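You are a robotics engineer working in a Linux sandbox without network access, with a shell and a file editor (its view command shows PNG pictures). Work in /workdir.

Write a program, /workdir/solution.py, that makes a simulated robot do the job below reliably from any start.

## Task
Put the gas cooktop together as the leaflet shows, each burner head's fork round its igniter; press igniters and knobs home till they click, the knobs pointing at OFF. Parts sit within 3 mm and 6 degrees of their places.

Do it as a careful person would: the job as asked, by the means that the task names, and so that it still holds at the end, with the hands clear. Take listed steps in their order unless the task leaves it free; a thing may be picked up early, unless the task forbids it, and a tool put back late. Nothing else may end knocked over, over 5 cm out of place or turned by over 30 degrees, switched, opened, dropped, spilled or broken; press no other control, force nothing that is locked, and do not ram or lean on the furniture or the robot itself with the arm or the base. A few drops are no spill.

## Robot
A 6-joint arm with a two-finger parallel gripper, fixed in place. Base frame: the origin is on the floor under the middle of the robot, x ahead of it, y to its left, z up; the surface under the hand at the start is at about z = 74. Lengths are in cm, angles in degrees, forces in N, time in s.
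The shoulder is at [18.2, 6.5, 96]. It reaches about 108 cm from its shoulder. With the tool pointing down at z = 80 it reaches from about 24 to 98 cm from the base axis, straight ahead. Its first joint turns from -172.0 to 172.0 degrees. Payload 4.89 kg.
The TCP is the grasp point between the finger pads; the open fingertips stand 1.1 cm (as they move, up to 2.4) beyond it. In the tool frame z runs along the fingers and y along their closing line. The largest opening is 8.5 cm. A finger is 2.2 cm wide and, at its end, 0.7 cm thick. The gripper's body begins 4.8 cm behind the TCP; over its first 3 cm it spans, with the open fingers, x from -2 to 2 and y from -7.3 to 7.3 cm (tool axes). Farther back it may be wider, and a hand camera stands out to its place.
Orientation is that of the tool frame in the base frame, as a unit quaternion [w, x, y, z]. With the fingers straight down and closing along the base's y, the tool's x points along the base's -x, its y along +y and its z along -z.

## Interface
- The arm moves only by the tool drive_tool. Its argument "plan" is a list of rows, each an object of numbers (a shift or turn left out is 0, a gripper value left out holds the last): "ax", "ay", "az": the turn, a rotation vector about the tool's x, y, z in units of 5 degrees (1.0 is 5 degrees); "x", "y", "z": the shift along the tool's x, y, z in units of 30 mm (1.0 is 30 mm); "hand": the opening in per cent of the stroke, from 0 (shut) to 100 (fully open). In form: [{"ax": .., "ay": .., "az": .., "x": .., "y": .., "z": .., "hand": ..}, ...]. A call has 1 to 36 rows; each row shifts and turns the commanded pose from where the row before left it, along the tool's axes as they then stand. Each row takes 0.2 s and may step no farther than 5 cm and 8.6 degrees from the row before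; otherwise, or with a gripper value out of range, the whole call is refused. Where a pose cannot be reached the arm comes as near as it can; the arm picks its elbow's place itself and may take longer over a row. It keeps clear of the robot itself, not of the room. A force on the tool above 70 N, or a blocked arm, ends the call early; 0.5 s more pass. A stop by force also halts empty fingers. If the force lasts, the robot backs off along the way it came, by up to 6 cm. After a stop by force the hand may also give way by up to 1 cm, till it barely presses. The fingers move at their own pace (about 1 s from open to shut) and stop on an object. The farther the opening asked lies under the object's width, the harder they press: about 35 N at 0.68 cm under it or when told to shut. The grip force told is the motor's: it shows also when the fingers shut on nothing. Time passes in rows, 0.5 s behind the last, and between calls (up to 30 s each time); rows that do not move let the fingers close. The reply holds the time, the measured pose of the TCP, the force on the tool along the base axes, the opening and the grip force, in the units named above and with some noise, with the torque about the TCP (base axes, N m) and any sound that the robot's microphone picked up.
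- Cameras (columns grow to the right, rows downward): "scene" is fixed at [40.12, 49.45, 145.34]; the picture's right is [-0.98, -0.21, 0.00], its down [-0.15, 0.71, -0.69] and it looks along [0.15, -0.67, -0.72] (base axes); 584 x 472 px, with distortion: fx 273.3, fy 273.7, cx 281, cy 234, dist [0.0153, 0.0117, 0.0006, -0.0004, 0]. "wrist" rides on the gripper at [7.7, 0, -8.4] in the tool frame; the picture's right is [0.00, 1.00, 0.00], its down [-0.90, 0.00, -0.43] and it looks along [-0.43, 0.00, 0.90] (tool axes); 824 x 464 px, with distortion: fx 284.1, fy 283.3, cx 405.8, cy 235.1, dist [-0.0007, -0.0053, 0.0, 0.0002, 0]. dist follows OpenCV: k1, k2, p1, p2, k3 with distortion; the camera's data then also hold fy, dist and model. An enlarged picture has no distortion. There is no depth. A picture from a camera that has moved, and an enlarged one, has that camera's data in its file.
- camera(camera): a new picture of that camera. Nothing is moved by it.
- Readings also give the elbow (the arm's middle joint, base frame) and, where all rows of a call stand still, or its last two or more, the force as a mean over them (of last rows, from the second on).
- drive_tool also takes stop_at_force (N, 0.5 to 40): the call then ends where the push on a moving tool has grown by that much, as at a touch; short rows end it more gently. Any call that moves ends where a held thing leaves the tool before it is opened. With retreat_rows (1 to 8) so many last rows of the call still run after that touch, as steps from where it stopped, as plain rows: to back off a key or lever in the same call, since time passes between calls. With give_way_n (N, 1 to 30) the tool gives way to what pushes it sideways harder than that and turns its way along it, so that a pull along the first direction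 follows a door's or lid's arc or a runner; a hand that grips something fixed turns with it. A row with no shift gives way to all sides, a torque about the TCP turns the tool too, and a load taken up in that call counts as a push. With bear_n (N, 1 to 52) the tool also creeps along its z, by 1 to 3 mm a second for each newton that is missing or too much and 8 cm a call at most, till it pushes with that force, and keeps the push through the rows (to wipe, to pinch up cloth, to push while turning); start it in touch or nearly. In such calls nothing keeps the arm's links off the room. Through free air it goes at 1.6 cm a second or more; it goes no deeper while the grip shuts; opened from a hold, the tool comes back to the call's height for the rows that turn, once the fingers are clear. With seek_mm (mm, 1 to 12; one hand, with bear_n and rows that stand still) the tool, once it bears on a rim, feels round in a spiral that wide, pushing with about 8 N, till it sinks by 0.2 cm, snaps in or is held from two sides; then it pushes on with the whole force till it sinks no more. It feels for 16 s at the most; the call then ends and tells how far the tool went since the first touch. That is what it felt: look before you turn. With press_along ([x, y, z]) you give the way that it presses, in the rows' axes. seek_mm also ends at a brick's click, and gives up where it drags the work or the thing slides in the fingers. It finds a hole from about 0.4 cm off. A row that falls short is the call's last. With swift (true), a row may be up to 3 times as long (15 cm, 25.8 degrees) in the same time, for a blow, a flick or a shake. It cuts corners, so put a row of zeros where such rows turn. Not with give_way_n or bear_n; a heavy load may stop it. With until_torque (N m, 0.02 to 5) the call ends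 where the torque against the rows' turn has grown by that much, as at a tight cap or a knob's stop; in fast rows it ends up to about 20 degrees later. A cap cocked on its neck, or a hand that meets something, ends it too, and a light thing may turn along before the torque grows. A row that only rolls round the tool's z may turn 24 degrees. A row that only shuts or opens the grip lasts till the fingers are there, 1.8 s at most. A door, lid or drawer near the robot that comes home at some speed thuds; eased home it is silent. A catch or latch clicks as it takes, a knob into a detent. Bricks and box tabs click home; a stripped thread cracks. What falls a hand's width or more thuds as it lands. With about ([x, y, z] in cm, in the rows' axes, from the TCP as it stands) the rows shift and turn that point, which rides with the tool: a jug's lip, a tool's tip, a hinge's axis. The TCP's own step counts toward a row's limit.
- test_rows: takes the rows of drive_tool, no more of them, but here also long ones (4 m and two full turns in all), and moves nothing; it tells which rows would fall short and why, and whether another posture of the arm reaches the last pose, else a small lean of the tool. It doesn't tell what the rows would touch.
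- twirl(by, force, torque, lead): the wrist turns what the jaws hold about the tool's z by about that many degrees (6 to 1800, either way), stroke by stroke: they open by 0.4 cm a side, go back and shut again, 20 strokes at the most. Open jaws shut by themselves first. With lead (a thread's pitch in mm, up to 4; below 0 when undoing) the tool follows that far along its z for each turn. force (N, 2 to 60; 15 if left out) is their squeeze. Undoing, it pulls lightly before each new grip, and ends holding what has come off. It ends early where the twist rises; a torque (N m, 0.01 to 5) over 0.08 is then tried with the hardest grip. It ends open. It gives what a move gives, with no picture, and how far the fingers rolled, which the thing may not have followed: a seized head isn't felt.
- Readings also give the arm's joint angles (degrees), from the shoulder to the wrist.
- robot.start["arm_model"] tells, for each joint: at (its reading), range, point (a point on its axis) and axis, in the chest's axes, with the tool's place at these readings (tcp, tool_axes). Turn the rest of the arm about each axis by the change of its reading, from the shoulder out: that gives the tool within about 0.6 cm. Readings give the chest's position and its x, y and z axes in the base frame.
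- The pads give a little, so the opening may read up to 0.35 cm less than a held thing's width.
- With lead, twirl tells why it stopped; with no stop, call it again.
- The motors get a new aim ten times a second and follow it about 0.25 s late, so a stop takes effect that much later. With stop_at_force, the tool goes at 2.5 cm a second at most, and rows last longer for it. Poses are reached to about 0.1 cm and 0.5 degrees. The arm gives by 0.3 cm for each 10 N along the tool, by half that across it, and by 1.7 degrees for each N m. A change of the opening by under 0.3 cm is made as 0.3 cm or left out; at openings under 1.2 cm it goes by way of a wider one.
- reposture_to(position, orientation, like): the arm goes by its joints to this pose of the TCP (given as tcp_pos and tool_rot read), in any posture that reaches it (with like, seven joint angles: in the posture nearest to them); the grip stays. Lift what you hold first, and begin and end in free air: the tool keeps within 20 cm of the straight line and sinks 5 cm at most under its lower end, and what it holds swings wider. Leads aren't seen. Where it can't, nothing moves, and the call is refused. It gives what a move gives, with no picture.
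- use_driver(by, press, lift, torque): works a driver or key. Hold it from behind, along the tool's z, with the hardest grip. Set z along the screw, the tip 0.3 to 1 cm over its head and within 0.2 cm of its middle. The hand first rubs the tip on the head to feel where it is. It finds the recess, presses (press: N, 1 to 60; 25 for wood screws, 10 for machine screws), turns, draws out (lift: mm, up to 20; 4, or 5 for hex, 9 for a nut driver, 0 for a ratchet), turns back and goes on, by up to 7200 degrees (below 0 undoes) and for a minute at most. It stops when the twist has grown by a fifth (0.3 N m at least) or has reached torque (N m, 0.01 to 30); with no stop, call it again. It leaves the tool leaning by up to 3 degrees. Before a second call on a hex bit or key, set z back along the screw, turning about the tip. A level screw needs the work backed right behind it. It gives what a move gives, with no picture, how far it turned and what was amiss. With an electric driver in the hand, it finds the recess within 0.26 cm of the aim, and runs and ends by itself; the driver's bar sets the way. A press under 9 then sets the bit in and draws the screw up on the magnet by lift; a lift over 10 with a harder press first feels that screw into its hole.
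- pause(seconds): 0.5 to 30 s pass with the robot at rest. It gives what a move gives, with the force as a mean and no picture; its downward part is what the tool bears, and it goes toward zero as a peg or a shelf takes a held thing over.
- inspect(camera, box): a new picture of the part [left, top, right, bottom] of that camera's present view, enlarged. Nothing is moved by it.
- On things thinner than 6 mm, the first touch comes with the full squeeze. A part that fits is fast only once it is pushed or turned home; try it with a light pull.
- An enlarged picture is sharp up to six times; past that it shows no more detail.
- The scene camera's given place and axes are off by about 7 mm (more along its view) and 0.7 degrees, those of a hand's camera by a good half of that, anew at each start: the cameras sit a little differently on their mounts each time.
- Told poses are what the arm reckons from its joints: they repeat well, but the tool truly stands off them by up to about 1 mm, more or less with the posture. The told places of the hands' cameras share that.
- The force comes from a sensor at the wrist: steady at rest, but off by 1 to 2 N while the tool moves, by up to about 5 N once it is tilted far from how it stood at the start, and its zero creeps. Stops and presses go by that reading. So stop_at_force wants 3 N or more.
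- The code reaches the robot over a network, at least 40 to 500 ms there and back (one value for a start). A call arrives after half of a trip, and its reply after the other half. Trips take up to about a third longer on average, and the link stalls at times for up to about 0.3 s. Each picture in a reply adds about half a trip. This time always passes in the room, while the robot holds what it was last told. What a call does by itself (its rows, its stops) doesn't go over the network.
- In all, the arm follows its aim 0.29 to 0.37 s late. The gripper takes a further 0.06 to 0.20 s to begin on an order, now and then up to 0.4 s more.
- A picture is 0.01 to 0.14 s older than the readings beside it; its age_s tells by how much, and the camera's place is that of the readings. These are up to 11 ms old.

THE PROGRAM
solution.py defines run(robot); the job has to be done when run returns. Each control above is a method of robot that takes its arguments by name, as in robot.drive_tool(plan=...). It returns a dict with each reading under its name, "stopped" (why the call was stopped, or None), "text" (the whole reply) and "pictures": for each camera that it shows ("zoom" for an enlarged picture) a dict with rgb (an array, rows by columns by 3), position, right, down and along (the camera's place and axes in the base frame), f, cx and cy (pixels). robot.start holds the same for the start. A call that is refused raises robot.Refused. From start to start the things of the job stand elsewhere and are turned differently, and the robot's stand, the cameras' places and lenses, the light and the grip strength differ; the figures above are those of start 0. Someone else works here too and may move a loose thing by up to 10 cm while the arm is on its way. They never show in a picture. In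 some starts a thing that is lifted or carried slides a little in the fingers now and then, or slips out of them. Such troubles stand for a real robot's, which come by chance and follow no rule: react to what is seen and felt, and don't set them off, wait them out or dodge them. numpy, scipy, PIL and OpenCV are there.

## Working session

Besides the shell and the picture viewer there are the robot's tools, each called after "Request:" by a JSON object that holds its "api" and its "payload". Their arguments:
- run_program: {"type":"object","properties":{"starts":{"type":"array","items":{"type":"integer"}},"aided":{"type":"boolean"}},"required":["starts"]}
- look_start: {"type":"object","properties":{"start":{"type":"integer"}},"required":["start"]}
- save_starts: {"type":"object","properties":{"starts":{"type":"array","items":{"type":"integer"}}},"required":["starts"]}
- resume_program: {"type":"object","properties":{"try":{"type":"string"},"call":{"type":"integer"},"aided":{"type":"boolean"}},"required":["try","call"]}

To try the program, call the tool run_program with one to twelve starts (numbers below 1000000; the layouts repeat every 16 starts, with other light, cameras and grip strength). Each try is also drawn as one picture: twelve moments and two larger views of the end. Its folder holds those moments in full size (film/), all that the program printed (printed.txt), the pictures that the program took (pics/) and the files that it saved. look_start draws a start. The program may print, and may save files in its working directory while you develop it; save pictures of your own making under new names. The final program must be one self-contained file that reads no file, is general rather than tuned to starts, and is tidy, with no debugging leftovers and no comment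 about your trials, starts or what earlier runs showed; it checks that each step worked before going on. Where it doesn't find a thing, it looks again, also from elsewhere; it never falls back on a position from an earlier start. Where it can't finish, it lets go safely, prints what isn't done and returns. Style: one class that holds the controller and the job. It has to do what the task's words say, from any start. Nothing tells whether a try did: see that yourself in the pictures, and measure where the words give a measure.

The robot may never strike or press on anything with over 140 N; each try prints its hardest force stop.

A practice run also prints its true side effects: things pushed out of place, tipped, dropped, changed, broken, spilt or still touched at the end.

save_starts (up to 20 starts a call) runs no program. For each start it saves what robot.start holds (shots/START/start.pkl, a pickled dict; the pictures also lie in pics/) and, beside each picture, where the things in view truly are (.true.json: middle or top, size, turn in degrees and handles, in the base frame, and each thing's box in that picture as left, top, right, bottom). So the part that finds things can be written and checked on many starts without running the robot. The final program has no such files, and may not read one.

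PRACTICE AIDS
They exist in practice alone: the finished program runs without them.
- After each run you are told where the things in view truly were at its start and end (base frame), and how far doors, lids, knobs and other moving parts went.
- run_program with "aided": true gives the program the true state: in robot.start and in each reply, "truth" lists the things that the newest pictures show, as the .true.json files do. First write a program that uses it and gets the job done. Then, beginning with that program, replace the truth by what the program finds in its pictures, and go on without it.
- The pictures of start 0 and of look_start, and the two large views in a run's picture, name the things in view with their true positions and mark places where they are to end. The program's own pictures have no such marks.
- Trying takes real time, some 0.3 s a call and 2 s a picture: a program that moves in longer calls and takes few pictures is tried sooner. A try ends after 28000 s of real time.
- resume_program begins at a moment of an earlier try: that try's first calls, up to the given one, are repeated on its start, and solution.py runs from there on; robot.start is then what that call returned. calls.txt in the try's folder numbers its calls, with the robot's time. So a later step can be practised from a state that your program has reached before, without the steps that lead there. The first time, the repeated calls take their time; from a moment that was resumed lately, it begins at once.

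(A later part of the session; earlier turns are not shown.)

```bash
cd /workdir && cat src/b_arm.py
```

```text
# ---------------------------------------------------------------- the controller and the job

CELL = 0.1
MAP_CORNER = np.array([-80.0, -50.0])
MAP_SIZE = (1600, 1100)
TIGHT, FAIR, WIDE, SUNK = range(4)
SURE = 1.2
NEAR = (0.1, 0.1, 0.1, 1.5, 1.5, 1.5)
SLANTS = (28, 18, 38, 48)


class Assembler:
    """Drives the arm, keeps track of the things on the table and does the job."""

    def __init__(self, robot):
        self.robot = robot
        self.sounds = ""
        self.read(robot.start)
        self.aim = self.tool.copy()
        self.arm = self.measure_arm(robot.start)
        self.lens = self.picture(robot.start["pictures"]["wrist"])
        self.mount = inv(self.tool) @ self.lens.told
        self.mount_error = np.eye(4)
        self.fingers = np.eye(4)
        self.hob = None
        self.bench = None
        self.fixtures = []
        self.things = []
        self.strays = []
        self.ground = None
        self.clicked = []
        self.failed = []
        self.held = None
        self.stamps = {}
        self.heights = None

    # ------------------------------------------------------------ the arm

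    def read(self, reply):
        w, x, y, z = reply["tool_rot"]
        self.tool = pose(reply["tcp_pos"], Rotation.from_quat([x, y, z, w]).as_rotvec(degrees=True))
        self.width = reply["width"]
        self.force = np.array(reply["force"])
        self.sounds += str(reply.get("heard", ""))
        self.reply = reply

    @staticmethod
    def measure_arm(start):
        model = start["arm_model"]
        points = np.array(model["point"]) + start["chest position"]
        tcp = np.array(model["tcp"]) + start["chest position"]
        left, along = np.array(model["axis"][1]), np.array(model["tool_axes"][2])
        hand = (tcp - points[5]) @ along
        wrist = tcp - hand * along
        upper, fore = (norm(np.cross(points[b] - points[a], left)) for a, b in ((1, 3), (3, 4)))
        return Record(base=points[0], upper=upper, fore=fore, hand=hand,
                      side=(wrist - points[0]) @ left, link=norm(wrist - points[5]))

    def posture(self, tool):
        """The arm's bend, roll and wrist joints for a tool pose, with the elbow up."""
        arm, along = self.arm, tool[:3, 2]
        wrist = tool[:3, 3] - arm.hand * along
        offset = wrist - arm.base
        swing = np.arctan2(offset[1], offset[0]) - np.arcsin(min(1, arm.side / norm(offset[:2])))
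        out = np.array([np.cos(swing), np.sin(swing), 0])
        left = np.array([-out[1], out[0], 0])
        axis = unit(np.cross(left, along))
        joint = wrist + arm.link * axis
        span = np.hypot((joint - arm.base) @ out, joint[2] - arm.base[2])
        cosine = (span ** 2 - arm.upper ** 2 - arm.fore ** 2) / (2 * arm.upper * arm.fore)
        bend = np.degrees(np.arccos(np.clip(cosine, -1, 1)))
        roll = np.degrees(np.arctan2(np.cross(axis, tool[:3, 0]) @ along, axis @ tool[:3, 0]))
        fits = (10 < bend < 148 and abs(roll) < 168 and abs(left @ along) < 0.88
                and (joint - arm.base) @ out > 15)
        return Record(fits=fits, bend=bend, roll=roll, axis=axis,
                      joints=np.array([wrist, joint, joint - arm.side * left]))

    def leg(self, start, end, step=4.5):
        """Tool poses on a straight line; the wrist rolls the way round that its joint allows."""
        rolls = self.posture(start).roll, self.posture(end).roll
        swing = unit(np.cross(start[:3, 2], end[:3, 2])) * between(start[:3, 2], end[:3, 2])

        def at(share):
            tool = pose(turn=share * swing) @ start
            tool[:3, 3] = start[:3, 3] + share * (end[:3, 3] - start[:3, 3])
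            return tool @ spin(rolls[0] + share * (rolls[1] - rolls[0]) - self.posture(tool).roll)

        count = max(1, int(np.ceil(norm(end[:3, 3] - start[:3, 3]) / step)))
        while True:
            poses = [at(k / count) for k in range(1, count)] + [end]
            worst = max(norm(turn_of(inv(a) @ b)) for a, b in zip([start] + poses, poses))
            if worst < 8.2:
                return poses
            count = int(count * worst / 8) + 1

    def drive(self, poses, **options):
        """Runs through the poses; tells whether the tool got to the last without being stopped."""
        for first in range(0, len(poses), 36):
            rows = []
            for target in poses[first:first + 36]:
                step = inv(self.aim) @ target
                values = [*step[:3, 3] / 3, *turn_of(step) / 5]
                rows.append(dict(zip(("x", "y", "z", "ax", "ay", "az"), map(float, values))))
                self.aim = target
            self.read(self.robot.drive_tool(plan=rows, **options))
            miss = inv(self.aim) @ self.tool
            astray = norm(miss[:3, 3]) > 0.25 or norm(turn_of(miss)) > 1.2
            if self.reply["stopped"] or astray or "bear_n" in options:
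                self.aim = self.tool.copy()
            if self.reply["stopped"] or norm(miss[:3, 3]) > 1.5 or norm(turn_of(miss)) > 5:
                return False
        return True

    def move(self, target, step=4.5, **options):
        return self.drive(self.leg(self.aim, target, step), **options)

    def descend(self, target, heights, **options):
        """Comes down on a pose in stages, each making up for what the arm left of the one before."""
        return all(self.move(self.aim @ inv(self.tool) @ raised(target, height), **options) for height in heights)

    def rise(self, height):
        return self.move(raised(self.aim, height), step=2.0)

    def set_fingers(self, width):
        self.read(self.robot.drive_tool(plan=[{"hand": float(np.clip(width / 8.5 * 100, 0, 100))}]))

    # ------------------------------------------------------------ keeping clear

    def stamp(self, shape, place):
        """A patch of the height map, in the bench's frame, for one shape."""
        local = inv(self.bench) @ place
        key = (id(shape), np.round(local, 3).tobytes())
        if key not in self.stamps:
            points = carry(local, edges_of(shape, carry(inv(local), local[:3, 3] + (1, 1, 900)), 1)[0])
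            low = np.clip((points.min(0)[:2] - 2.5 - MAP_CORNER) / CELL, 0, MAP_SIZE).astype(int)
            high = np.clip((points.max(0)[:2] + 2.5 - MAP_CORNER) / CELL, 0, MAP_SIZE).astype(int)
            cells = np.mgrid[low[0]:high[0], low[1]:high[1]].reshape(2, -1).T
            eye = local[:3, 3] + (0.01, 0.01, 3000)
            rays = unit(np.column_stack([MAP_CORNER + (cells + 0.5) * CELL, np.zeros(len(cells))]) - eye)
            top = eye[2] + rays[:, 2] * cast(shape, carry(inv(local), eye), rays @ local[:3, :3])
            self.stamps[key] = (slice(low[0], high[0]), slice(low[1], high[1])), top.reshape(high - low)
        return self.stamps[key]

    def solids(self, without=None):
        found = [] if self.hob is None or without is HOB else [(HOB, self.hob)]
        return found + self.fixtures + [(KINDS[thing.name].shape, thing.pose) for thing in self.things
                                        if thing is not without and thing is not self.held]

    def map_heights(self, without=None):
        """Height maps of all that is known: grown sideways by three margins, and shrunk."""
        top = np.full(MAP_SIZE, -DECK, np.float32)
        for shape, place in self.solids(without):
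            window, patch = self.stamp(shape, place)
            top[window] = np.maximum(top[window], patch)
        tight, fair = (cv2.getStructuringElement(cv2.MORPH_ELLIPSE, (size, size)) for size in (3, 9))
        self.heights = {TIGHT: cv2.dilate(top, tight), FAIR: cv2.dilate(top, fair),
                        WIDE: cv2.dilate(top, np.ones((31, 31))), SUNK: cv2.erode(top, np.ones((11, 11)))}

    def headroom(self, points, margin):
        """How far the lowest of the points is above the height map."""
        if self.heights is None:
            return points[:, 2].min() - TABLE - DECK - 8
        local = carry(inv(self.bench), points)
        cells = np.clip((local[:, :2] - MAP_CORNER) / CELL, 0, np.array(MAP_SIZE) - 1).astype(int)
        return (local[:, 2] - self.heights[margin][cells[:, 0], cells[:, 1]]).min()

    def wrist_room(self, tool):
        ball = 5.5 * np.array([(0, 0, -1.1), (1, 0, -0.6), (-1, 0, -0.6), (0, 1, -0.6), (0, -1, -0.6)])
        return self.headroom((self.posture(tool).joints[:, None] + ball).reshape(-1, 3), WIDE)

    def crowding(self, tool, skin):
        """0 where the hand has room, 1 where it just fits, infinite where it does not."""
        tips, rest = (carry(tool @ self.fingers, points) for points in skin)
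        if self.headroom(tips, TIGHT) < 0 or self.headroom(rest, FAIR) < 0.25 or self.wrist_room(tool) < 0.5:
            return np.inf
        return 0.6 * (self.headroom(tips, FAIR) < 0) + 0.4 * (self.headroom(rest, WIDE) < 0.8)

    def skin(self):
        """Points on the hand and on its load, in the tool frame."""
        width = round(self.width, 1)
        load = [] if self.held is None else [carry(self.held.in_hand, hull_of(self.held.name))]
        return np.vstack([points[::2] for points in hand_points(width, reach_of(width))] + load)

    def room(self, tool, skin):
        return min(self.headroom(carry(tool, skin), WIDE), self.wrist_room(tool))

    def route(self, start, end):
        """A way up, across and down. A load goes just clear of things, so that it cannot fall far."""
        skin = self.skin()
        deck = TABLE + DECK if self.hob is None else self.hob[2, 3]
        front = [] if self.hob is None else [carry(self.bench, (x, -14, 0)) for x in (0, -22, 22)]
        ways = []
        for via in [None] + front:
            corners = [start, end]
            if via is not None:
                straight = self.leg(start, end, 1.0)
                corners.insert(1, straight[len(straight) // 2].copy())
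                corners[1][:2, 3] = via[:2]
            way = [start] + [tool for a, b in zip(corners, corners[1:]) for tool in self.leg(a, b, 1.8)]
            heights = np.array([tool[2, 3] for tool in way])
            clear = heights + [1.4 - self.room(tool, skin) for tool in way]
            if self.held is None:
                above = heights + [deck + 1.5 - carry(tool, skin)[:, 2].min() for tool in way]
                clear = np.maximum.reduce([clear, heights, above])
            clear = np.maximum.reduce([clear, np.r_[clear[1:], heights[-1]], np.r_[heights[0], clear[:-1]]])
            clear = np.minimum(np.maximum.accumulate(clear), np.maximum.accumulate(clear[::-1])[::-1])
            way = [raised(tool, lift) for tool, lift in zip(way, clear - heights)]
            if all(self.posture(tool).fits for tool in way[1:]):
                ways.append((clear.max() + 6 * (via is not None), way + [end]))
                if (clear - heights).max() < 12:
                    break
        return min(ways, key=lambda entry: entry[0])[1] if ways else None

    def travel(self, target):
        if self.hob is not None:
            self.map_heights()
        way = self.route(self.aim, target)
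        if way is None:
            return False
        poses = [self.aim]
        if self.held is None:
            way = [tool for k, tool in enumerate(way) if k % 2 == 0 or k >= len(way) - 2]
        for tool in way:
            poses += self.leg(poses[-1], tool, 4.5 if self.held is None else 2.5)
        return self.drive(poses[1:])
```

```bash
cd /workdir && cat src/c_see.py
```

```text
    # ------------------------------------------------------------ pictures

    @staticmethod
    def picture(data):
        axes = np.column_stack([data["right"], data["down"], data["along"]])
        rgb = np.asarray(data["rgb"], np.float32)
        return Record(told=pose(data["position"], turn_of(axes)), size=np.array(rgb.shape[1::-1]),
                      focal=np.array([data["f"], data.get("fy", data["f"])]),
                      centre=np.array([data["cx"], data["cy"]]),
                      dist=np.array(data.get("dist", np.zeros(5)), float),
                      colour=cv2.GaussianBlur(np.log(rgb + 25), (0, 0), 0.7),
                      tone=cv2.GaussianBlur(1.3 * np.log(rgb + 80), (0, 0), 0.7))

    def snap(self, points=None):
        """A picture of the hand camera, enlarged so that it just shows the points."""
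        size = self.lens.size
        zoom = 1
        if points is not None:
            pixels = to_pixels(self.lens, carry(inv(self.tool @ self.mount @ self.mount_error), points))
            low, high = np.clip(pixels.min(0), 0, size), np.clip(pixels.max(0), 0, size)
            zoom = min(6, (size / np.maximum(high - low, 1)).min())
        if zoom < 1.15:
            data = self.robot.camera(camera="wrist")["pictures"]["wrist"]
        else:
            corner = np.clip((low + high - size / zoom) / 2, 0, size - size / zoom)
            frame = [int(value) for value in (*corner, *(corner + size / zoom))]
            data = self.robot.inspect(camera="wrist", box=frame)["pictures"]["zoom"]
        picture = self.picture(data)
        picture.tool = picture.told @ inv(self.mount)
        picture.width = self.width
        return picture

    def eye(self, picture):
        return picture.told @ self.mount_error

    def screens(self, picture, without=None):
        """What may hide a thing in the picture: the hand, its load and all else but that thing."""
        found = [(hand_shape(picture.width), picture.tool @ self.fingers)]
        if self.held is not None and self.held is not without:
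            found.append((KINDS[self.held.name].shape, picture.tool @ self.held.in_hand))
        return found + self.solids(without)

    def hidden(self, picture, points, screens):
        eye = self.eye(picture)[:3, 3]
        rays, distance = unit(points - eye), norm(points - eye, axis=1)
        covered = np.zeros(len(points), bool)
        for shape, place in screens:
            covered |= cast(shape, carry(inv(place), eye), rays @ place[:3, :3]) < distance - 0.3
        return covered

    def viewpoint(self, point, distance, azimuth, tilt, above=14):
        """The tool pose from which the point shows that far above the picture's middle."""
        sight = facing(azimuth, tilt)[:3, 2]
        tool = facing(azimuth, tilt + above - between(self.mount[:3, 2], UP))
        tool[:3, 3] = point - distance * sight - tool[:3, :3] @ self.mount[:3, 3]
        return tool

    def view(self, point, distance, turn=0, tilts=(8, 18, 28, 38, 48)):
        """Takes the camera to look at a point, with the first of the tilts that the arm allows."""
        outward = heading(point - self.arm.base)
        self.map_heights()
        for tilt, swerve in product(tilts, (turn, turn / 2, turn - 25, turn + 25)):
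            target = self.viewpoint(point, distance, outward + swerve, tilt)
            if self.posture(target).fits and self.room(target, self.skin()) > 1 and self.travel(target):
                return True
        return False

    @staticmethod
    def around(point, radius, height=0.0):
        rim = circle(np.asarray(point, float), radius, radius / 2)[0]
        return np.vstack([rim, rim + height * UP])

    # ------------------------------------------------------------ fitting models

    def trace(self, scene, values, reach, gap):
        """Compares a model's edges with its picture, for small changes of the values."""
        picture, shape, place, screens = scene
        to_camera = inv(self.eye(picture))
        seen = to_camera @ place(values)
        points, tangents, outline = edges_of(shape, inv(seen)[:3, 3], gap)
        pixels = to_pixels(picture, carry(seen, points))
        keep = inside(picture, pixels) & (carry(seen, points)[:, 2] > 3)
        keep[keep] = ~self.hidden(picture, carry(place(values), points[keep]), screens)
        if keep.sum() < 12:
            return None
        points, pixels = points[keep], pixels[keep]
        along = unit(to_pixels(picture, carry(seen, points + 0.01 * tangents[keep])) - pixels)
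        normals = along[:, ::-1] * (1, -1)
        slopes = [to_pixels(picture, carry(to_camera @ place(values + 1e-3 * step), points)) - pixels
                  for step in np.eye(len(values))]
        scale = picture.focal[0] / np.median(carry(seen, points)[:, 2])
        offsets, weights = edges_across(picture, pixels, normals, int(reach * scale) + 4)
        order = np.argsort(-weights, axis=1)[:, :max(4, weights.shape[1] // 6)]
        return Record(slopes=np.column_stack([(s * normals).sum(1) for s in slopes]) / 1e-3,
                      offsets=np.take_along_axis(offsets, order, 1), scale=scale,
                      weights=np.take_along_axis(weights, order, 1), outline=outline[keep],
                      shown=keep[outline].mean() if outline.any() else 0.0)

    @staticmethod
    def agreement(trace, change, blur):
        """For each model point: how well an edge backs it, and where that edge lies."""
        blur = max(0.9, blur * trace.scale)
        misses = (trace.offsets - (trace.slopes @ change)[:, None]) / blur
        pulls = trace.weights * np.exp(-0.5 * misses ** 2)
        return pulls.max(1), (pulls * trace.offsets).sum(1) / (pulls.sum(1) + 1e-9), blur

    def settle(self, traces, values, change, spread, blurs):
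        for blur in blurs:
            matrix, vector = np.diag(spread ** -2.0), -values / spread ** 2
            for trace in traces:
                backing, offsets, width = self.agreement(trace, change, blur)
                weights = backing * (1 + trace.outline) * 40 / len(backing) / width ** 2
                matrix = matrix + (trace.slopes.T * weights) @ trace.slopes
                vector = vector + (trace.slopes.T * weights) @ offsets
            change = np.linalg.solve(matrix, vector)
        return change

    def merit(self, traces, change, blur):
        return np.mean([np.average(self.agreement(trace, change, blur)[0], weights=1 + trace.outline)
                        for trace in traces])

    def align(self, scenes, spread, reach, gap):
        """Finds the values that lay the models on their pictures; edges may be off by reach."""
        spread = np.array(spread, float)
        values = np.zeros(len(spread))
        guesses = np.random.default_rng(0).uniform(-2, 2, (500, len(spread))) * spread
        for stage, window in enumerate((reach, reach / 3, 0.06, 0.04)):
            traces = [self.trace(scene, values, window, gap * (2 if stage == 0 else 1))
                      for scene in scenes]
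            traces = [trace for trace in traces if trace is not None]
            if not traces:
                return values, Record(outline=0.0, inner=0.0, shown=0.0)
            starts = [np.zeros(len(spread))]
            if stage == 0:
                starts += sorted(guesses, key=lambda guess: -self.merit(traces, guess, window / 6))[:5]
            blurs = np.geomspace(window / (6 if stage == 0 else 4), max(0.01, window / 25), 10)
            changes = [self.settle(traces, values, start, spread, blurs) for start in starts]
            change = max(changes, key=lambda c: self.merit(traces, c, blurs[-1])
                         - 0.004 * (((values + c) / spread) ** 2).sum())
            values = values + change
        backing = np.concatenate([self.agreement(trace, change, 0.035)[0] for trace in traces]) > 0.3
        outline = np.concatenate([trace.outline for trace in traces])
        return values, Record(outline=backing[outline].sum() / max(1, outline.sum()),
                              inner=backing[~outline].sum() / max(1, (~outline).sum()),
                              shown=np.mean([trace.shown for trace in traces]))

    def fit(self, views, shape, guess, spread, reach, frame, gap=0.15):
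        """Fits a pose to (picture, screens) pairs.

        spread tells how far it may shift along and turn about the frame's axes.
        """
        free, relative = np.flatnonzero(spread), inv(frame) @ guess

        def place(values):
            change = np.zeros(6)
            change[free] = values
            return frame @ pose(change[:3], change[3:]) @ relative

        scenes = [(picture, shape, place, screens) for picture, screens in views]
        values, quality = self.align(scenes, np.array(spread)[free], reach, gap)
        return place(values), quality

    def fit_part(self, pictures, name, guess, spread, reach, thing=None, frame=None):
        """Fits a part's pose; returns it and a score from 0 to 2."""
        model = KINDS[name]
        frame = pose(carry(guess, middle_of(name))) if frame is None else frame
        views = [(picture, self.screens(picture, thing)) for picture in pictures]
        place, quality = self.fit(views, model.shape, guess, spread, reach, frame, 0.035 * model.radius + 0.025)
        if name == "knob" and sum(self.mark_shows(picture, place) for picture in pictures) < -0.05:
            place = place @ spin(180)
        plausible = (quality.outline > 0.3 and quality.shown > (0.45 if thing is None else 0.2)
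                     and (thing is not None or self.colour_fits(pictures[0], name, place)))
        return place, (quality.outline + quality.inner) * plausible

    def fit_resting(self, picture, name, guess, reach, thing=None):
        """Fits a part that rests on a level top."""
        model = KINDS[name]
        turning = model.period > 0 or guess[2, 2] < 0.5
        spread = (reach / 2, reach / 2, 0.04, 0, 0, min(8, 25 * reach / model.radius) * turning)
        return self.fit_part([picture], name, guess, spread, reach, thing)

    # ------------------------------------------------------------ searching a picture

    def explained(self, picture, shape, place, within):
        """Which of the picture's edge pixels lie on the shape's edges, within so many cm."""
        seen = inv(self.eye(picture)) @ place
        points, tangents, _ = edges_of(shape, inv(seen)[:3, 3], within)
        a, b = (to_pixels(picture, carry(seen, p)) for p in (points, points + 0.01 * tangents))
        reach = 1 + within * picture.focal[0] / norm(seen[:3, 3])

        def key(pixels, directions):
            double = np.radians(2 * heading(directions.T))
            return np.column_stack([pixels / reach, np.cos(double), np.sin(double)])

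        return cKDTree(key(a, b - a)).query(key(*picture.edges), distance_upper_bound=1)[0] < 1

    def index_edges(self, picture, solids):
        """Notes the picture's edges that neither the hand nor the solids explain, and the rays to them."""
        eye, hand = self.eye(picture), self.screens(picture)[0]
        pixels, directions = picture.edges = edge_pixels(picture)
        rays = [to_rays(picture, p) @ eye[:3, :3].T for p in (pixels, pixels + directions)]
        keep = (rays[0][:, 2] < -0.2) & ~self.hidden(picture, eye[:3, 3] + 200 * rays[0], [hand] + self.fixtures)
        for shape, place in solids:
            keep &= ~self.explained(picture, shape, place, 0.12)
        picture.edges = pixels[keep], directions[keep]
        picture.rays, picture.layers = [ray[keep] for ray in rays], {}

    def evidence(self, pictures, name, place):
        """The length of the noted edges that a part in that pose explains, in parts of its girth."""
        lengths = [self.explained(picture, KINDS[name].shape, place, 0.05).sum() / picture.focal[0]
                   * norm((self.eye(picture) - place)[:3, 3]) for picture in pictures]
        return np.mean(lengths) / (2 * np.pi * KINDS[name].radius)

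    def proposals(self, picture, stencils, centre, radius, cell, count):
        """The poses, at the centre's height, in which the stencils meet most edges, as (share, pose)."""
        pad, span = int(max(12, norm(stencils[0][1][:, :2], axis=1).max() + 1) / cell), int(2 * radius / cell)
        corner, eye = centre[:2] - radius - pad * cell, self.eye(picture)[:3, 3]
        layers = picture.layers.setdefault((cell, span, *corner), {})

        def layer(floor):
            if floor not in layers:
                a, b = (eye[:2] + ray[:, :2] / ray[:, 2:] * (floor * 0.3 - eye[2]) for ray in picture.rays)
                cells = np.round((a - corner) / cell).astype(int)
                on = ((cells >= 0) & (cells < span + 2 * pad)).all(1)
                maps = np.zeros((BINS, span + 2 * pad, span + 2 * pad), np.float32)
                for lean in (-0.25, 0.25):
                    bins = np.round(heading((b - a).T) / 180 * BINS + lean).astype(int) % BINS
                    maps[bins[on], cells[on, 0], cells[on, 1]] = 1
                maps = np.array([np.maximum(m, 0.7 * cv2.dilate(m, np.ones((3, 3)))) for m in maps])
                layers[floor] = (100 * (maps - 0.7 * maps.mean(0))).astype(np.int8)
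            return layers[floor]

        best, winner = np.full((span, span), -1, np.float32), np.zeros((span, span), int)
        for index, (_, rows) in enumerate(stencils):
            rows = (rows + (0, 0, 0, centre[2], centre[2])) / (cell, cell, 180 / BINS, 0.3, 0.3)
            total = np.zeros((span, span), np.int16)
            for i, j, k, low, high in np.round(rows).astype(int).tolist():
                window = (k % BINS, slice(pad + i, pad + i + span), slice(pad + j, pad + j + span))
                total += layer(low)[window] if low == high else np.maximum(layer(low)[window],
                                                                            layer(high)[window])
            straightness = abs(np.exp(2j * np.pi * rows[:, 2] / BINS).mean())
            share = total * np.float32((1 - 0.5 * straightness) / 100 / len(rows))
            winner[share > best] = index
            best = np.maximum(best, share)
        peaks = np.argwhere((best == cv2.dilate(best, np.ones((9, 9)))) & (best > 0.22))
        peaks = sorted(map(tuple, peaks), key=lambda peak: -best[peak])[:count]
        return [(best[peak], pose((*(corner + np.add(peak, pad) * cell), centre[2])) @ stencils[winner[peak]][0])
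                for peak in peaks]

    def pins(self, picture, level):
        """The places on a level top at which an igniter's brass pin may lie."""
        eye = self.eye(picture)
        height = eye[2, 3] - level - 0.6
        middle = eye[:3, :3] @ to_rays(picture, picture.size / 2)[0]
        specks = brass_specks(picture, picture.focal[0] * -middle[2] / height)
        rays = to_rays(picture, specks) @ eye[:3, :3].T if len(specks) else []
        return [pose((*(eye[:2, 3] - ray[:2] / ray[2] * height), level)) for ray in rays if ray[2] < -0.3]

    def colour_fits(self, picture, name, place):
        """Whether the thing, taken to lie there, shows its kind's colour."""
        model, eye = KINDS[name], self.eye(picture)
        seen = inv(eye) @ place
        outline = to_pixels(picture, carry(seen, edges_of(model.shape, inv(seen)[:3, 3], 0.3)[0]))
        middle, half = (outline.max(0) + outline.min(0)) / 2, np.ptp(outline, axis=0) * 0.6
        pixels = middle + half * np.mgrid[-1:1:60j, -1:1:60j].reshape(2, -1).T
        pixels = pixels[inside(picture, pixels)]
        if len(pixels) < 100:
            return False
        rays = to_rays(picture, pixels) @ seen[:3, :3]
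        distance = cast(model.shape, inv(seen)[:3, 3], rays)
        points = inv(seen)[:3, 3] + rays * np.minimum(distance, 50)[:, None]
        clear = ~self.hidden(picture, carry(place, points), self.screens(picture)[:1])
        on, off = np.isfinite(distance) & clear, np.isinf(distance) & clear
        if on.sum() < 30 or off.sum() < 30:
            return False
        red, green, blue = sample(picture.colour, pixels[None])[0].T
        light, yellow, greenish = (red + green + blue) / 3, red - blue, green - (red + blue) / 2
        dark = np.percentile(light[on], 10) - np.percentile(light[off], 70)
        if model.colour == "white":
            pin, body = on & (points[:, 2] < -0.05), on & (points[:, 2] > 0.05)
            return (pin.any() and body.any() and np.median(yellow[body]) < 0.5
                    and np.median(yellow[pin]) > np.median(yellow[body]) + 0.25
                    and np.median(light[body]) > np.median(light[pin]))
        if model.colour == "brass":
            return np.percentile(yellow[on], 90) > 0.5
        if model.colour == "wood":
            return np.median(light[on]) > np.median(light[off]) - 0.2 and np.median(yellow[on]) > 0.05
        plain = np.median(yellow[on]) < 0.5 and abs(np.median(greenish[on])) < 0.15
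        return plain and (model.colour == "chrome" or dark < -0.2)

    def mark_shows(self, picture, place):
        """How much brighter a knob's fin is where its mark should be than at its other end."""
        seen = inv(self.eye(picture)) @ place
        grid = np.array([(x, y, 2.985) for x in (-0.36, 0, 0.36) for y in np.linspace(0.5, 1.5, 6)])
        stripes = []
        for end in (1, -1):
            light = sample(picture.colour, to_pixels(picture, carry(seen, grid * (1, end, 1)))[None])
            left, middle, right = light.mean(-1).reshape(3, -1)
            stripes.append(np.median(middle - (left + right) / 2))
        return stripes[0] - stripes[1]

    def lying_igniters(self, picture, level):
        """The poses on a level top in which an igniter would give the picture's colours."""
        guesses = [pin @ spin(turn) @ KINDS["igniter"].rest for pin in self.pins(picture, level)
                   if self.vacant(pin, 0.3) for turn in range(0, 360, 24)]
        return [guess for guess in guesses if self.colour_fits(picture, "igniter", guess)]

    def scan(self, picture, centre, radius):
        """What the picture seems to show lying flat on the table, as (score, name, pose)."""
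        self.index_edges(picture, self.solids())
        found = []
        for name, model in KINDS.items():
            if name == "igniter":
                guesses = self.lying_igniters(picture, centre[2])
            else:
                stencils = turned(stencil_of(model.shape), model.period, 3 if model.period < 360 else 12)
                guesses = [guess for _, guess in self.proposals(picture, stencils, centre, radius, 0.2,
                                                                model.count + 4)]
            for guess in guesses:
                if self.vacant(guess, model.radius):
                    place, score = self.fit_resting(picture, name, guess, 0.5)
                    if score > 1.05:
                        found.append((score, name, place))
        return found

    def fit_fallen(self, pictures, name, guess, spread, reach):
        """Fits a part that may lie anyhow; spread is across the first line of sight, along it, and in turn."""
        middle = carry(guess, middle_of(name))
        sight = self.eye(pictures[0])[:3, 3] - middle
        frame = pose(middle, unit(np.cross(UP, sight)) * between(UP, sight))
        across, along, turn = spread
        place, score = self.fit_part(pictures, name, guess, (across, across, along, turn, turn, turn), reach,
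                                     frame=frame)
        return Record(place=place, score=score, weight=score and score * self.evidence(pictures, name, place))

    def scan_fallen(self, picture, name, centre, radius):
        """Where the picture seems to show the part, in any attitude and at any height; likeliest first."""
        self.index_edges(picture, self.solids())
        stencils = tumbled(name, self.eye(picture)[:3, 3] - centre)
        cell, guesses = max(0.15, KINDS[name].radius / 15), []
        for height in (1.5, 4, 6.5, 9):
            guesses += self.proposals(picture, stencils, centre + height * UP, radius, cell, 8)
        guesses = [guess for _, guess in sorted(guesses, key=lambda entry: -entry[0])[:24]]
        if name == "igniter":
            guesses += [guess for height in (0, DECK + 0.4)
                        for guess in self.lying_igniters(picture, centre[2] + height)]
        fits = [self.fit_fallen([picture], name, guess, (0.2, 1.0, 5), 0.5) for guess in guesses]
        return sorted((fit for fit in fits if fit.score > 0.8 and fit.weight > 0.3), key=lambda fit: -fit.weight)

    def attitudes(self, picture, name, rough):
        """The few poses near a rough one that explain a close picture best."""
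        self.index_edges(picture, self.solids())
        middle, guesses = carry(rough, middle_of(name)), [(1, rough)]
        for stencil in tumbled(name, self.eye(picture)[:3, 3] - middle):
            guesses += self.proposals(picture, [stencil], middle, 2, max(0.08, KINDS[name].radius / 18), 1)
        guesses.sort(key=lambda entry: -entry[0])
        fits = [self.fit_fallen([picture], name, guess, (0.15, 1.0, 5), 0.4) for _, guess in guesses[:40]]
        best, axes = [], (2,) if KINDS[name].period == 0 else (0, 2)
        for fit in sorted(fits, key=lambda fit: -fit.weight):
            if fit.score > 0.8 and all(max(between(fit.place[:3, k], other[:3, k]) for k in axes) > 7
                                       for other in best):
                best.append(fit.place)
        return best[:7]

    def triangulate(self, pictures, name, guesses):
        """The guess that fits two pictures best and rests on something without sinking into it."""
        self.index_edges(pictures[1], self.solids())
        fits = []
        for guess in guesses:
            fit = self.fit_fallen(pictures, name, guess, (0.02, 1.2, 0.3), 1.6)
            for spread, reach in (((0.15, 0.3, 5), 0.6), ((0.08, 0.1, 2), 0.25)):
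                fit = max(fit, self.fit_fallen(pictures, name, fit.place, spread, reach), key=lambda f: f.weight)
            hull = carry(fit.place, hull_of(name))
            if self.headroom(hull, FAIR) < 0.4 and self.headroom(hull, SUNK) > -0.35:
                fits.append(fit)
        return max(fits, key=lambda fit: fit.weight, default=Record(score=0))

    def vacant(self, place, radius):
        """Whether a thing could lie there: not within the cooktop, and not where another is known."""
        x, y, z = carry(inv(self.hob), place[:3, 3])
        return (not (z < -1 and abs(x) < 17 and abs(y) < 12.2)
                and all(norm(thing.pose[:3, 3] - place[:3, 3]) > 0.7 * (radius + KINDS[thing.name].radius)
                        for thing in self.things if thing is not self.held))

    # ------------------------------------------------------------ the cooktop and the leaflet

    def move_hob(self, place):
        for thing in self.things:
            if thing.seat:
                thing.pose = place @ inv(self.hob) @ thing.pose
        self.hob = place

    def find_hob(self):
        """Looks round from above the table until the cooktop shows."""
        stencils = turned(stencil_of(HOB)[::2], 360, 2.5)
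        for azimuth in (0, -40, 40, -80, 80):
            point = carry(spin(azimuth), (75, 0, TABLE))
            if not self.travel(self.viewpoint(point, 50, azimuth, 30, above=12)):
                continue
            picture = self.snap()
            self.index_edges(picture, [])
            for _, guess in self.proposals(picture, stencils, point + DECK * UP, 55, 0.4, 3):
                screens = self.screens(picture)[:1] + [(KINDS[thing.name].shape, guess @ thing.seat.place)
                                                       for thing in self.things if thing.seat]
                place, quality = self.fit([(picture, screens)], HOB, guess, (0.4, 0.4, 0.5, 0, 0, 1.2), 1.0,
                                          guess, gap=0.4)
                if quality.inner > 0.55 and quality.shown > 0.3:
                    self.move_hob(place)
                    return True
        return False

    def calibrate(self):
        """Fits the cooktop's pose and the camera's true seat on the hand to several views."""
        middle, corners = self.hob[:3, 3], carry(self.hob, list(product((-18, 18), (-13, 13), (0,))))
        ahead, pictures = heading(middle - self.arm.base), []
        for turn, tilt in ((0, 42), (-65, 12), (0, 5), (70, 35), (125, 12)):
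            target = self.viewpoint(middle, 33, ahead + turn, tilt, above=10)
            if self.posture(target).fits and self.travel(target):
                pictures.append(self.snap(corners))
        if len(pictures) < 3:
            return False
        for reach in (1.0, 0.2):
            hob = self.hob

            def seen_by(picture):
                eye = self.eye(picture)
                return lambda v: (eye @ inv(eye @ pose(v[4:7], v[7:])) @ hob @ pose(v[:3], (0, 0, v[3])))

            scenes = [(p, HOB, seen_by(p), self.screens(p, HOB)) for p in pictures]
            spread = np.array([0.3, 0.3, 0.3, 0.5, 0.25, 0.25, 0.25, 0.4, 0.4, 0.4])
            values, quality = self.align(scenes, spread, reach, 0.35)
            self.move_hob(hob @ pose(values[:3], (0, 0, values[3])))
            self.mount_error = self.mount_error @ pose(values[4:7], values[7:])
        return quality.inner > 0.55

    def find_fingers(self):
        """Measures where the open fingers truly stand in the tool's frame."""
        shape = hand_shape(self.width)
        picture = self.snap(carry(self.tool, list(product((-1.2, 1.2), (-5.3, 5.3), (-3, 1.4)))))
        place, quality = self.fit([(picture, [])], shape, picture.tool, (0.1, 0.1, 0.1, 0, 0, 0), 0.3,
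                                  picture.tool, gap=0.1)
        shift = inv(picture.tool) @ place
        if quality.outline > 0.5 and norm(shift[:3, 3]) < 0.35:
            self.fingers = shift

    def find_leaflet(self):
        """The leaflet stands behind the cooktop; where it does not show, the hand keeps off that area."""
        point = carry(self.bench, (0, 24, -DECK))
        rims = [carry(LEAFLET_LEAN, line(np.array([-22, 0, z]), np.array([22, 0, z]), 1.5)[0]) for z in (0, 30)]
        stencils = turned(np.array([(x, y, 0, z, z) for x, y, z in np.vstack(rims)]), 360, 1.5)
        for turn in (0, 25, -25):
            if not self.travel(self.viewpoint(point + 8 * UP, 55, heading(self.bench[:3, 1]) + turn, 45)):
                continue
            picture = self.snap()
            self.index_edges(picture, self.solids())
            fits = [self.fit([(picture, self.screens(picture))], LEAFLET, guess @ LEAFLET_LEAN,
                             (2, 0.6, 0, 0, 0, 1.5), 3.5, guess, gap=0.6)
                    for _, guess in self.proposals(picture, stencils, point, 24, 0.4, 8)]
            fits = [(quality.outline, place) for place, quality in fits if quality.shown > 0.4]
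            score, place = max(fits, key=lambda entry: entry[0], default=(0, None))
            if score > 0.6:
                self.fixtures = [(LEAFLET, place)]
                return
        self.fixtures = [(LEAFLET, self.bench @ pose((x, 15, -DECK)) @ LEAFLET_LEAN) for x in (-10, 10)]
```

```bash
cd /workdir && cat src/d_job.py
```

```text
    # ------------------------------------------------------------ keeping track of the parts

    def missing(self):
        names = [thing.name for thing in self.things]
        return [name for name, model in KINDS.items() if names.count(name) < model.count]

    def open_seats(self):
        return [seat for seat in SEATS if not any(thing.seat is seat for thing in self.things)]

    def on_seat(self, place, seat):
        miss, period = inv(self.hob @ seat.place) @ place, KINDS[seat.name].period
        twist = abs((heading(miss[:3, 0]) + period / 2) % period - period / 2) if period else 0
        return norm(miss[:3, 3]) < 0.27 and max(between(miss[:3, 2], UP), twist) < 4.5

    def lose(self, thing):
        """Takes a part off the list, to be looked for near where it last was."""
        self.things = [other for other in self.things if other is not thing]
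        self.strays.append((thing.name, thing.pose[:3, 3]))

    def close_up(self, name, place, margin=0.8):
        points = carry(place, hull_of(name))
        return self.snap(np.vstack([points + margin * step for step in (*np.eye(3), *-np.eye(3))]))

    def confirm(self, thing):
        """Measures a part anew from where the hand is; tells whether it is still in its place."""
        picture = self.close_up(thing.name, thing.pose)
        if thing.flat:
            place, score = self.fit_resting(picture, thing.name, thing.pose, 0.5, thing)
        else:
            place, score = self.fit_part([picture], thing.name, thing.pose, NEAR, 0.4, thing)
        if thing.seat:
            return score > SURE and self.on_seat(place, thing.seat)
        if score > SURE:
            thing.pose = place
        return score > SURE

    def verify(self, thing):
        """Confirms a part from here, or else from other sides; failing that, it counts as lost."""
        if self.confirm(thing) or any(self.view(thing.pose[:3, 3], 32, turn, SLANTS) and self.confirm(thing)
                                      for turn in (45, -45)):
            return True
        self.lose(thing)
        return False

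    def note(self, found):
        """Has a closer look at each find and lists those that bear it."""
        found = sorted(found, key=lambda entry: -entry[0])
        while found:
            _, name, place = found[0]
            near = [norm(entry[2][:3, 3] - place[:3, 3]) < 1.2 for entry in found]
            rivals = {entry[1]: entry[2] for entry, close in zip(found[::-1], near[::-1]) if close}
            found = [entry for entry, close in zip(found, near) if not close]
            if not self.vacant(place, KINDS[name].radius) or not set(rivals) & set(self.missing()):
                continue
            picture = self.close_up(name, place, 1.3)
            fits = {name: self.fit_resting(picture, name, place, 0.4) for name, place in rivals.items()}
            name = max(fits, key=lambda name: fits[name][1])
            if fits[name][1] > SURE and name in self.missing():
                self.things.append(Record(name=name, pose=fits[name][0], flat=True, seat=None))

    def examine(self, name, rough):
        """Makes out from two sides how a fallen part lies, and lists it if that holds up."""
        middle, first = carry(rough, middle_of(name)), self.close_up(name, rough, 1.5)
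        guesses = self.attitudes(first, name, rough)
        side = np.cross(middle - self.arm.base, middle - self.eye(first)[:3, 3])[2]
        if not guesses or not self.view(middle, 32, np.copysign(60, -side), SLANTS):
            return False
        fit = self.triangulate([first, self.close_up(name, guesses[0], 2.5)], name, guesses)
        if fit.score < SURE:
            return False
        place = fit.place
        thing = Record(name=name, pose=place, flat=False, seat=None)
        for seat in self.open_seats():
            if seat.name == name and self.on_seat(place, seat) and (not seat.clicks or id(seat) in self.clicked):
                thing.seat = seat
        for level in (self.hob[2, 3] - DECK, self.hob[2, 3]):
            flat = laid_flat(name, place, level)
            if not thing.seat and abs(flat[2, 3] - place[2, 3]) < 0.3 and between(flat[:3, 2], place[:3, 2]) < 5:
                thing.pose, thing.flat = flat, True
        self.things.append(thing)
        return True

    def patches(self):
        spots = ((0, -19), (-36, -12), (-36, 14), (36, -12), (36, 14), (0, 18), (22, 2), (-22, 2),
                 (-52, 0), (-20, -22), (20, -22), (52, 0), (52, 24), (22, 26), (-22, 26), (-52, 24))
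        return [carry(self.bench, (x, y, -DECK)) for x, y in spots]

    def survey(self):
        """Looks at one patch of the table after another until all parts are listed."""
        for point in self.patches():
            if self.missing() and self.view(point, 42):
                self.note(self.scan(self.snap(self.around(point, 19)), point, 30))

    def disturbed(self, picture, point):
        """The listed things near the point that should show in the picture and do not."""
        doubtful = []
        for thing in self.things:
            hull = carry(thing.pose, hull_of(thing.name))
            shows = (inside(picture, to_pixels(picture, carry(inv(self.eye(picture)), hull)))
                     & ~self.hidden(picture, hull, self.screens(picture, thing)))
            if (norm(thing.pose[:2, 3] - point[:2]) < 18 and shows.mean() > 0.7
                    and self.fit_part([picture], thing.name, thing.pose, NEAR, 0.3, thing)[1] < SURE
                    and not self.confirm(thing)):
                doubtful.append(thing)
        return doubtful

    def search(self, name, last):
        """Looks for a missing part, however it may lie: round its last place first, then all over."""
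        last = np.array([*last[:2], self.hob[2, 3] - DECK])
        others = sorted([self.hob[:3, 3] - DECK * UP] + self.patches(), key=lambda point: norm(point - last))
        for point, turn in [(last, 0), (last, 50), (last, -50)] + [(point, 0) for point in others]:
            if name not in self.missing():
                return
            if not self.view(point, 40, turn):
                continue
            picture = self.snap(self.around(point, 19))
            self.note(self.scan(picture, point, 30))
            doubtful = self.disturbed(picture, point) if turn == 0 else []
            if name in self.missing():
                tried = []
                for fit in self.scan_fallen(picture, name, point, 24):
                    middle = carry(fit.place, middle_of(name))
                    if len(tried) < 3 and all(norm(middle[:2] - other[:2]) > 2 for other in tried):
                        if (not tried or self.travel(picture.tool)) and self.examine(name, fit.place):
                            break
                        tried.append(middle)
            for thing in doubtful:
                self.verify(thing)

    # ------------------------------------------------------------ choosing a hold

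    def holds(self, name, place, grips, seated=False):
        """The ways to have the hand on a part at that place, one for each grip that serves; best first."""
        turns, found = np.arange(0, 360, KINDS[name].period or 15), []
        for hold in grips:
            choices = []
            for turn in turns:
                tool = raised(place, hold.drop * seated) @ spin(turn) @ hold.tool @ inv(self.fingers)
                slope = abs(tool[2, 1])
                if tool[2, 2] > -0.5 or slope > 0.45:
                    continue
                arm = self.posture(tool)
                if not (arm.fits and self.posture(raised(tool, 9)).fits):
                    continue
                strain = (abs(arm.roll) / 200) ** 2 + max(0, 30 - arm.bend) / 15 + 3 * slope
                for play in ((0.9, 0.5) if seated else (1.8, 1.0, 0.6)):
                    opening = min(8.4, max(1.7, hold.width + play))
                    cost = self.crowding(tool, hand_points(opening, reach_of(hold.width))) + strain + 0.3 / play
                    if cost < np.inf and slope < play / 4:
                        choices.append(Record(cost=cost, turn=turn, opening=opening, grip=hold))
            found += sorted(choices, key=lambda choice: choice.cost)[:1]
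        return sorted(found, key=lambda choice: choice.cost + choice.grip.cost)

    def pair(self, sources, targets):
        """The cheapest grip that serves at both ends; one that has failed costs more."""
        pairs = [Record(cost=a.cost + b.cost + a.grip.cost + 1.5 * self.failed.count(id(a.grip)), source=a, target=b)
                 for a, b in product(sources, targets) if a.grip is b.grip]
        return min(pairs, key=lambda pair: pair.cost, default=Record(cost=np.inf))

    def free_spots(self, thing, margin):
        """Places on the table, among the parts, where this one could be put down; nearest first."""
        hull = cv2.convexHull(carry(inv(self.bench), self.ground)[:, :2].astype(np.float32))
        room, spots = KINDS[thing.name].radius + margin, []
        grid = [carry(self.bench, (x, y, -DECK)) for x, y in product(range(-48, 49, 2), range(-24, 13, 2))
                if cv2.pointPolygonTest(hull, (x, y), True) > 0.3]
        for spot in sorted(grid, key=lambda spot: norm(spot - thing.pose[:3, 3])):
            if (all(norm(spot - other) > 4 for other in spots)
                    and self.headroom(np.vstack([self.around(spot, room * k / 3) for k in (1, 2, 3)]), WIDE) > -0.1):
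                spots.append(spot)
        return spots[:25]

    def stopovers(self, thing, sources, targets):
        """For one free spot after another, the plans to lay the part there and take it anew."""
        model = KINDS[thing.name]
        grips = list({id(choice.grip): choice.grip for choice in sources[:30] + targets[:30]}.values())
        for spot in self.free_spots(thing, 1.5):
            plans = []
            for turn in range(0, model.period or 1 + 359 * (model.rest[2, 2] < 0.5), 30):
                goal = pose(spot, (0, 0, turn)) @ model.rest
                stops = self.holds(thing.name, goal, grips)
                plan = self.pair(sources, stops)
                plan.cost = 1.5 + 0.5 * plan.cost + self.pair(stops, targets).cost
                plan.goal, plan.seat, plan.topples = goal, None, False
                plans.append(plan)
            yield plans

    def rightings(self, thing, sources):
        """Likewise, to turn a fallen part as far upright as the hand can, and let it settle."""
        for spot in self.free_spots(thing, 2.5):
            plans = []
            for source, lean, azimuth in product(sources[:20], (15, 30, 45, 55, 63), range(0, 360, 30)):
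                tilt = source.grip.tilt - np.copysign(lean, source.grip.tilt)
                if 25 < abs(tilt) < 59:
                    goal = facing(azimuth, tilt) @ inv(source.grip.tool)
                    hull = carry(goal, hull_of(thing.name))
                    goal = pose(spot - (*hull.mean(0)[:2], hull[:, 2].min())) @ goal
                    plan = self.pair([source], self.holds(thing.name, goal, [source.grip]))
                    plan.cost += lean / 15
                    plan.goal, plan.seat, plan.topples = goal, None, True
                    plans.append(plan)
            yield plans

    @staticmethod
    def cheapest(best, batches, enough):
        for plans in batches:
            best = min([best] + plans, key=lambda plan: plan.cost)
            if best.cost < enough:
                break
            enough += 0.25
        return best

    def plan(self, thing, seat):
        """How to take the part and where to: its seat, or else a place for taking it anew."""
        self.map_heights(thing)
        goal, grips = self.hob @ seat.place, GRIPS[thing.name]
        sources = self.holds(thing.name, thing.pose, grips)
        targets = self.holds(thing.name, goal, [hold for hold in grips if not hold.righting], True)
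        best = self.pair(sources, targets)
        best.goal, best.seat, best.topples = goal, seat, False
        if best.cost > 2.5 and sources and targets:
            best = self.cheapest(best, self.stopovers(thing, sources, targets), 3)
        if best.cost == np.inf:
            best = self.cheapest(best, self.rightings(thing, [s for s in sources if s.grip.righting]), 5)
        return best

    # ------------------------------------------------------------ taking and setting down

    def take(self, thing, choice):
        """Picks a part up; tells whether it is in the hand."""
        thing.pose = thing.pose @ spin(choice.turn)
        hold = choice.grip.tool @ inv(self.fingers)
        hover = raised(thing.pose @ hold, 7)
        if not self.travel(hover):
            self.failed.append(id(choice.grip))
            return False
        if not self.verify(thing) or norm(turn_of(inv(hover) @ thing.pose @ hold)) > 20:
            return False
        if norm((self.tool - hover)[:3, 3]) > 1 and not self.travel(hover):
            return False
        self.set_fingers(choice.opening)
        target = thing.pose @ hold
        if self.move(raised(target, 5), step=1.0) and self.descend(target, (1.5, 0), step=0.5, stop_at_force=5):
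            self.set_fingers(0)
            if max(0.2, choice.grip.width - 0.55) < self.width < choice.grip.width + 0.3:
                thing.in_hand = inv(self.tool) @ thing.pose
                thing.in_hand[1, 3] = inv(hold)[1, 3]
                thing.grip, self.held = choice.grip, thing
                return True
            self.set_fingers(choice.opening)
        self.rise(7)
        self.set_fingers(8.5)
        self.failed.append(id(choice.grip))
        self.lose(thing)
        return False

    def holding(self):
        """Whether the part is still in the hand; one that has slipped out counts as lost."""
        thing = self.held
        if thing is not None and ("left the tool" in str(self.reply["stopped"])
                                  or self.width < max(0.2, thing.grip.width - 0.55)):
            self.let_go(thing.grip.width + 0.8)
            self.lose(thing)
        return self.held is not None

    def gauge(self):
        """Measures how the part sits in the fingers, where it may have slid."""
        thing = self.held
        for margin, spread, reach in ((0.8, NEAR, 0.4), (2.0, (0.4, 0.05, 0.4, 2, 7, 3), 1.5)):
            picture = self.close_up(thing.name, self.tool @ thing.in_hand, margin)
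            guess = picture.tool @ thing.in_hand
            pads = picture.tool @ pose((0, 0, reach_of(self.width) - 0.5))
            place, score = self.fit_part([picture], thing.name, guess, spread, reach, thing,
                                         None if spread is NEAR else pads)
            if spread is not NEAR:
                place, score = self.fit_part([picture], thing.name, place, NEAR, 0.3, thing)
            if score > SURE + 0.2 * (spread is NEAR):
                thing.in_hand = inv(picture.tool) @ place
                return True
        return False

    def sight_hob(self, point):
        """How far the cooktop seems shifted from here, near a point on it; None if it is not there."""
        picture = self.snap(self.around(point, 9))
        place, quality = self.fit([(picture, self.screens(picture, HOB))], HOB, self.hob,
                                  (0.1, 0.1, 0.02, 0, 0, 0.15), 0.35, pose(point))
        return place @ inv(self.hob) if quality.inner > 0.5 else None

    def let_go(self, opening):
        thing = self.held
        thing.pose, thing.flat, self.held = self.tool @ thing.in_hand, False, None
        self.set_fingers(opening)
        self.rise(7)
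        self.set_fingers(8.5)

    def bear(self, force, seek=0):
        """Pushes straight down with that force, feeling round for the hole if seek is given."""
        options = {"seek_mm": seek} if seek else {}
        self.drive([self.aim] * (8 if force < 10 else 12), bear_n=force, press_along=(-self.aim[2, :3]).tolist(),
                   **options)

    def ease(self, force):
        """Takes that push off again."""
        self.move(raised(self.aim, 0.02 * force))

    def press_home(self):
        """Pushes harder and harder until the part clicks."""
        for force in (14, 22, 32, 42):
            self.bear(force)
            if not self.holding():
                return False
            self.read(self.robot.pause(seconds=0.5))
            if "snap" in self.sounds or "click" in self.sounds:
                break
        self.ease(force)
        return "snap" in self.sounds or "click" in self.sounds

    def lower(self, goal, seat):
        """Lowers the held part until it stands; tells whether it is all the way down."""
        target = goal @ inv(self.held.in_hand)
        drop, entry = (self.held.grip.drop, seat.entry) if seat else (0, 0.3)
        slack = drop + (0.45 if seat and seat.clicks else 0.2 if seat else 0.5)
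        self.sounds = ""
        if not self.descend(target, (entry + 0.7, entry + 0.3), step=0.4, stop_at_force=6):
            return False
        self.descend(target, [drop - 0.05 if drop else -0.25], step=0.12, stop_at_force=4)
        pushed = 0
        for force, seek in ((5, 0), (8, 3)):
            if seat and self.holding() and self.tool[2, 3] - target[2, 3] > slack:
                self.bear(force, seek)
                pushed = 0 if self.reply["stopped"] else force
        if not self.holding() or self.tool[2, 3] - target[2, 3] > slack:
            return False
        if seat and seat.clicks:
            return self.press_home()
        if pushed:
            self.ease(pushed)
        return True

    def set_down(self, plan):
        """Takes the held part to the plan's goal and lets it go there; tells whether that worked."""
        thing, seat = self.held, plan.seat
        for attempt in range(3):
            goal = (self.hob @ seat.place if seat else plan.goal) @ spin(plan.target.turn)
            hover = raised(goal, (seat.entry if seat else 0.3) + 1.0)
            arrived = self.travel(hover @ inv(thing.in_hand))
            if self.holding() and arrived:
                shift = self.sight_hob(goal[:3, 3]) if seat else np.eye(4)
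                if shift is None and attempt == 0:
                    self.place_hob()
                else:
                    goal = goal if shift is None else shift @ goal
                    self.gauge()
                    if self.lower(goal, seat) and self.holding():
                        self.let_go(plan.target.opening)
                        thing.pose, thing.flat, thing.seat = goal, seat is None, seat
                        return True
            if self.holding():
                self.rise(3)
            if not self.holding():
                break
        return False

    def put_back(self):
        """Sets the held part down where it was taken, or else on whatever lies below."""
        thing, opening = self.held, self.held.grip.width + 0.8
        self.set_down(Record(goal=thing.pose, seat=None, target=Record(turn=0, opening=opening)))
        if self.holding():
            self.move(raised(self.aim, -self.aim[2, 3] + TABLE + 1), step=0.5, stop_at_force=4)
            self.let_go(opening)
        thing.flat = False

    # ------------------------------------------------------------ the job

    def advance(self, seat):
        """Brings a part one move nearer to the seat; tells whether there was a way to try."""
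        if not any(thing.name == seat.name and not thing.seat for thing in self.things):
            self.search(seat.name, self.hob[:3, 3])
        loose = [thing for thing in self.things if thing.name == seat.name and not thing.seat]
        for thing in sorted(loose, key=lambda thing: norm((thing.pose - self.hob @ seat.place)[:3, 3])):
            plan = self.plan(thing, seat)
            if plan.cost == np.inf:
                continue
            if not self.take(thing, plan.source):
                return True
            self.clicked = [key for key in self.clicked if key != id(seat)]
            if not self.set_down(plan):
                if self.held is not None:
                    self.failed.append(id(thing.grip))
                    self.put_back()
            elif plan.topples:
                self.lose(thing)
            elif plan.seat:
                self.clicked.append(id(seat))
                self.verify(thing)
            return True
        for thing in loose:
            self.lose(thing)
        return False

    def place_hob(self):
        return self.find_hob() and self.calibrate()

    def prepare(self):
        """Finds the cooktop, the leaflet and the parts, and measures the hand and its camera."""
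        self.set_fingers(8.5)
        if not self.find_hob():
            return False
        self.bench = min((self.hob @ spin(turn) for turn in (0, 90, 180, 270)),
                         key=lambda frame: between(frame[:3, 1], self.hob[:3, 3] - self.arm.base))
        self.find_leaflet()
        if not (self.calibrate() or self.place_hob()):
            return False
        self.bench[2, 3] = self.hob[2, 3]
        self.find_fingers()
        self.survey()
        self.strays = [(name, self.patches()[0]) for name in self.missing() if name in GRIPS]
        self.ground = np.array([self.hob[:3, 3]] + [thing.pose[:3, 3] for thing in self.things])
        return True

    def review(self):
        """Looks the finished cooktop over; tells whether all parts still sit in their places."""
        for burner in BURNERS:
            self.view(carry(self.hob, (burner.centre[0], 0, 1)), 34, tilts=SLANTS)
            for thing in list(self.things):
                if thing.seat and thing.seat.size == burner.size:
                    self.verify(thing)
        return not self.open_seats()

    def assemble(self):
        moves, dead_ends = [], 0
        for _ in range(70):
            for _ in range(6):
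                if self.strays:
                    self.search(*self.strays.pop(0))
            if not self.open_seats():
                if self.review():
                    return
                continue
            seat = self.open_seats()[0]
            moves.append(id(seat))
            if moves.count(id(seat)) == 1:
                self.failed, dead_ends = [], 0
            dead_ends += not self.advance(seat)
            if dead_ends > 2 or moves.count(id(seat)) > 14:
                return

    def work(self):
        try:
            if self.prepare():
                self.assemble()
            else:
                print("The cooktop was not found.")
        except self.robot.Refused as refusal:
            print("The robot refused a move:", refusal)
            self.aim = self.tool.copy()
            if self.held is not None:
                self.put_back()
        if self.bench is not None:
            self.view(self.hob[:3, 3], 42)
        for seat in self.open_seats():
            print(f"Not done: the {seat.name} for the {seat.size} burner.")


def run(robot):
    Assembler(robot).work()
```

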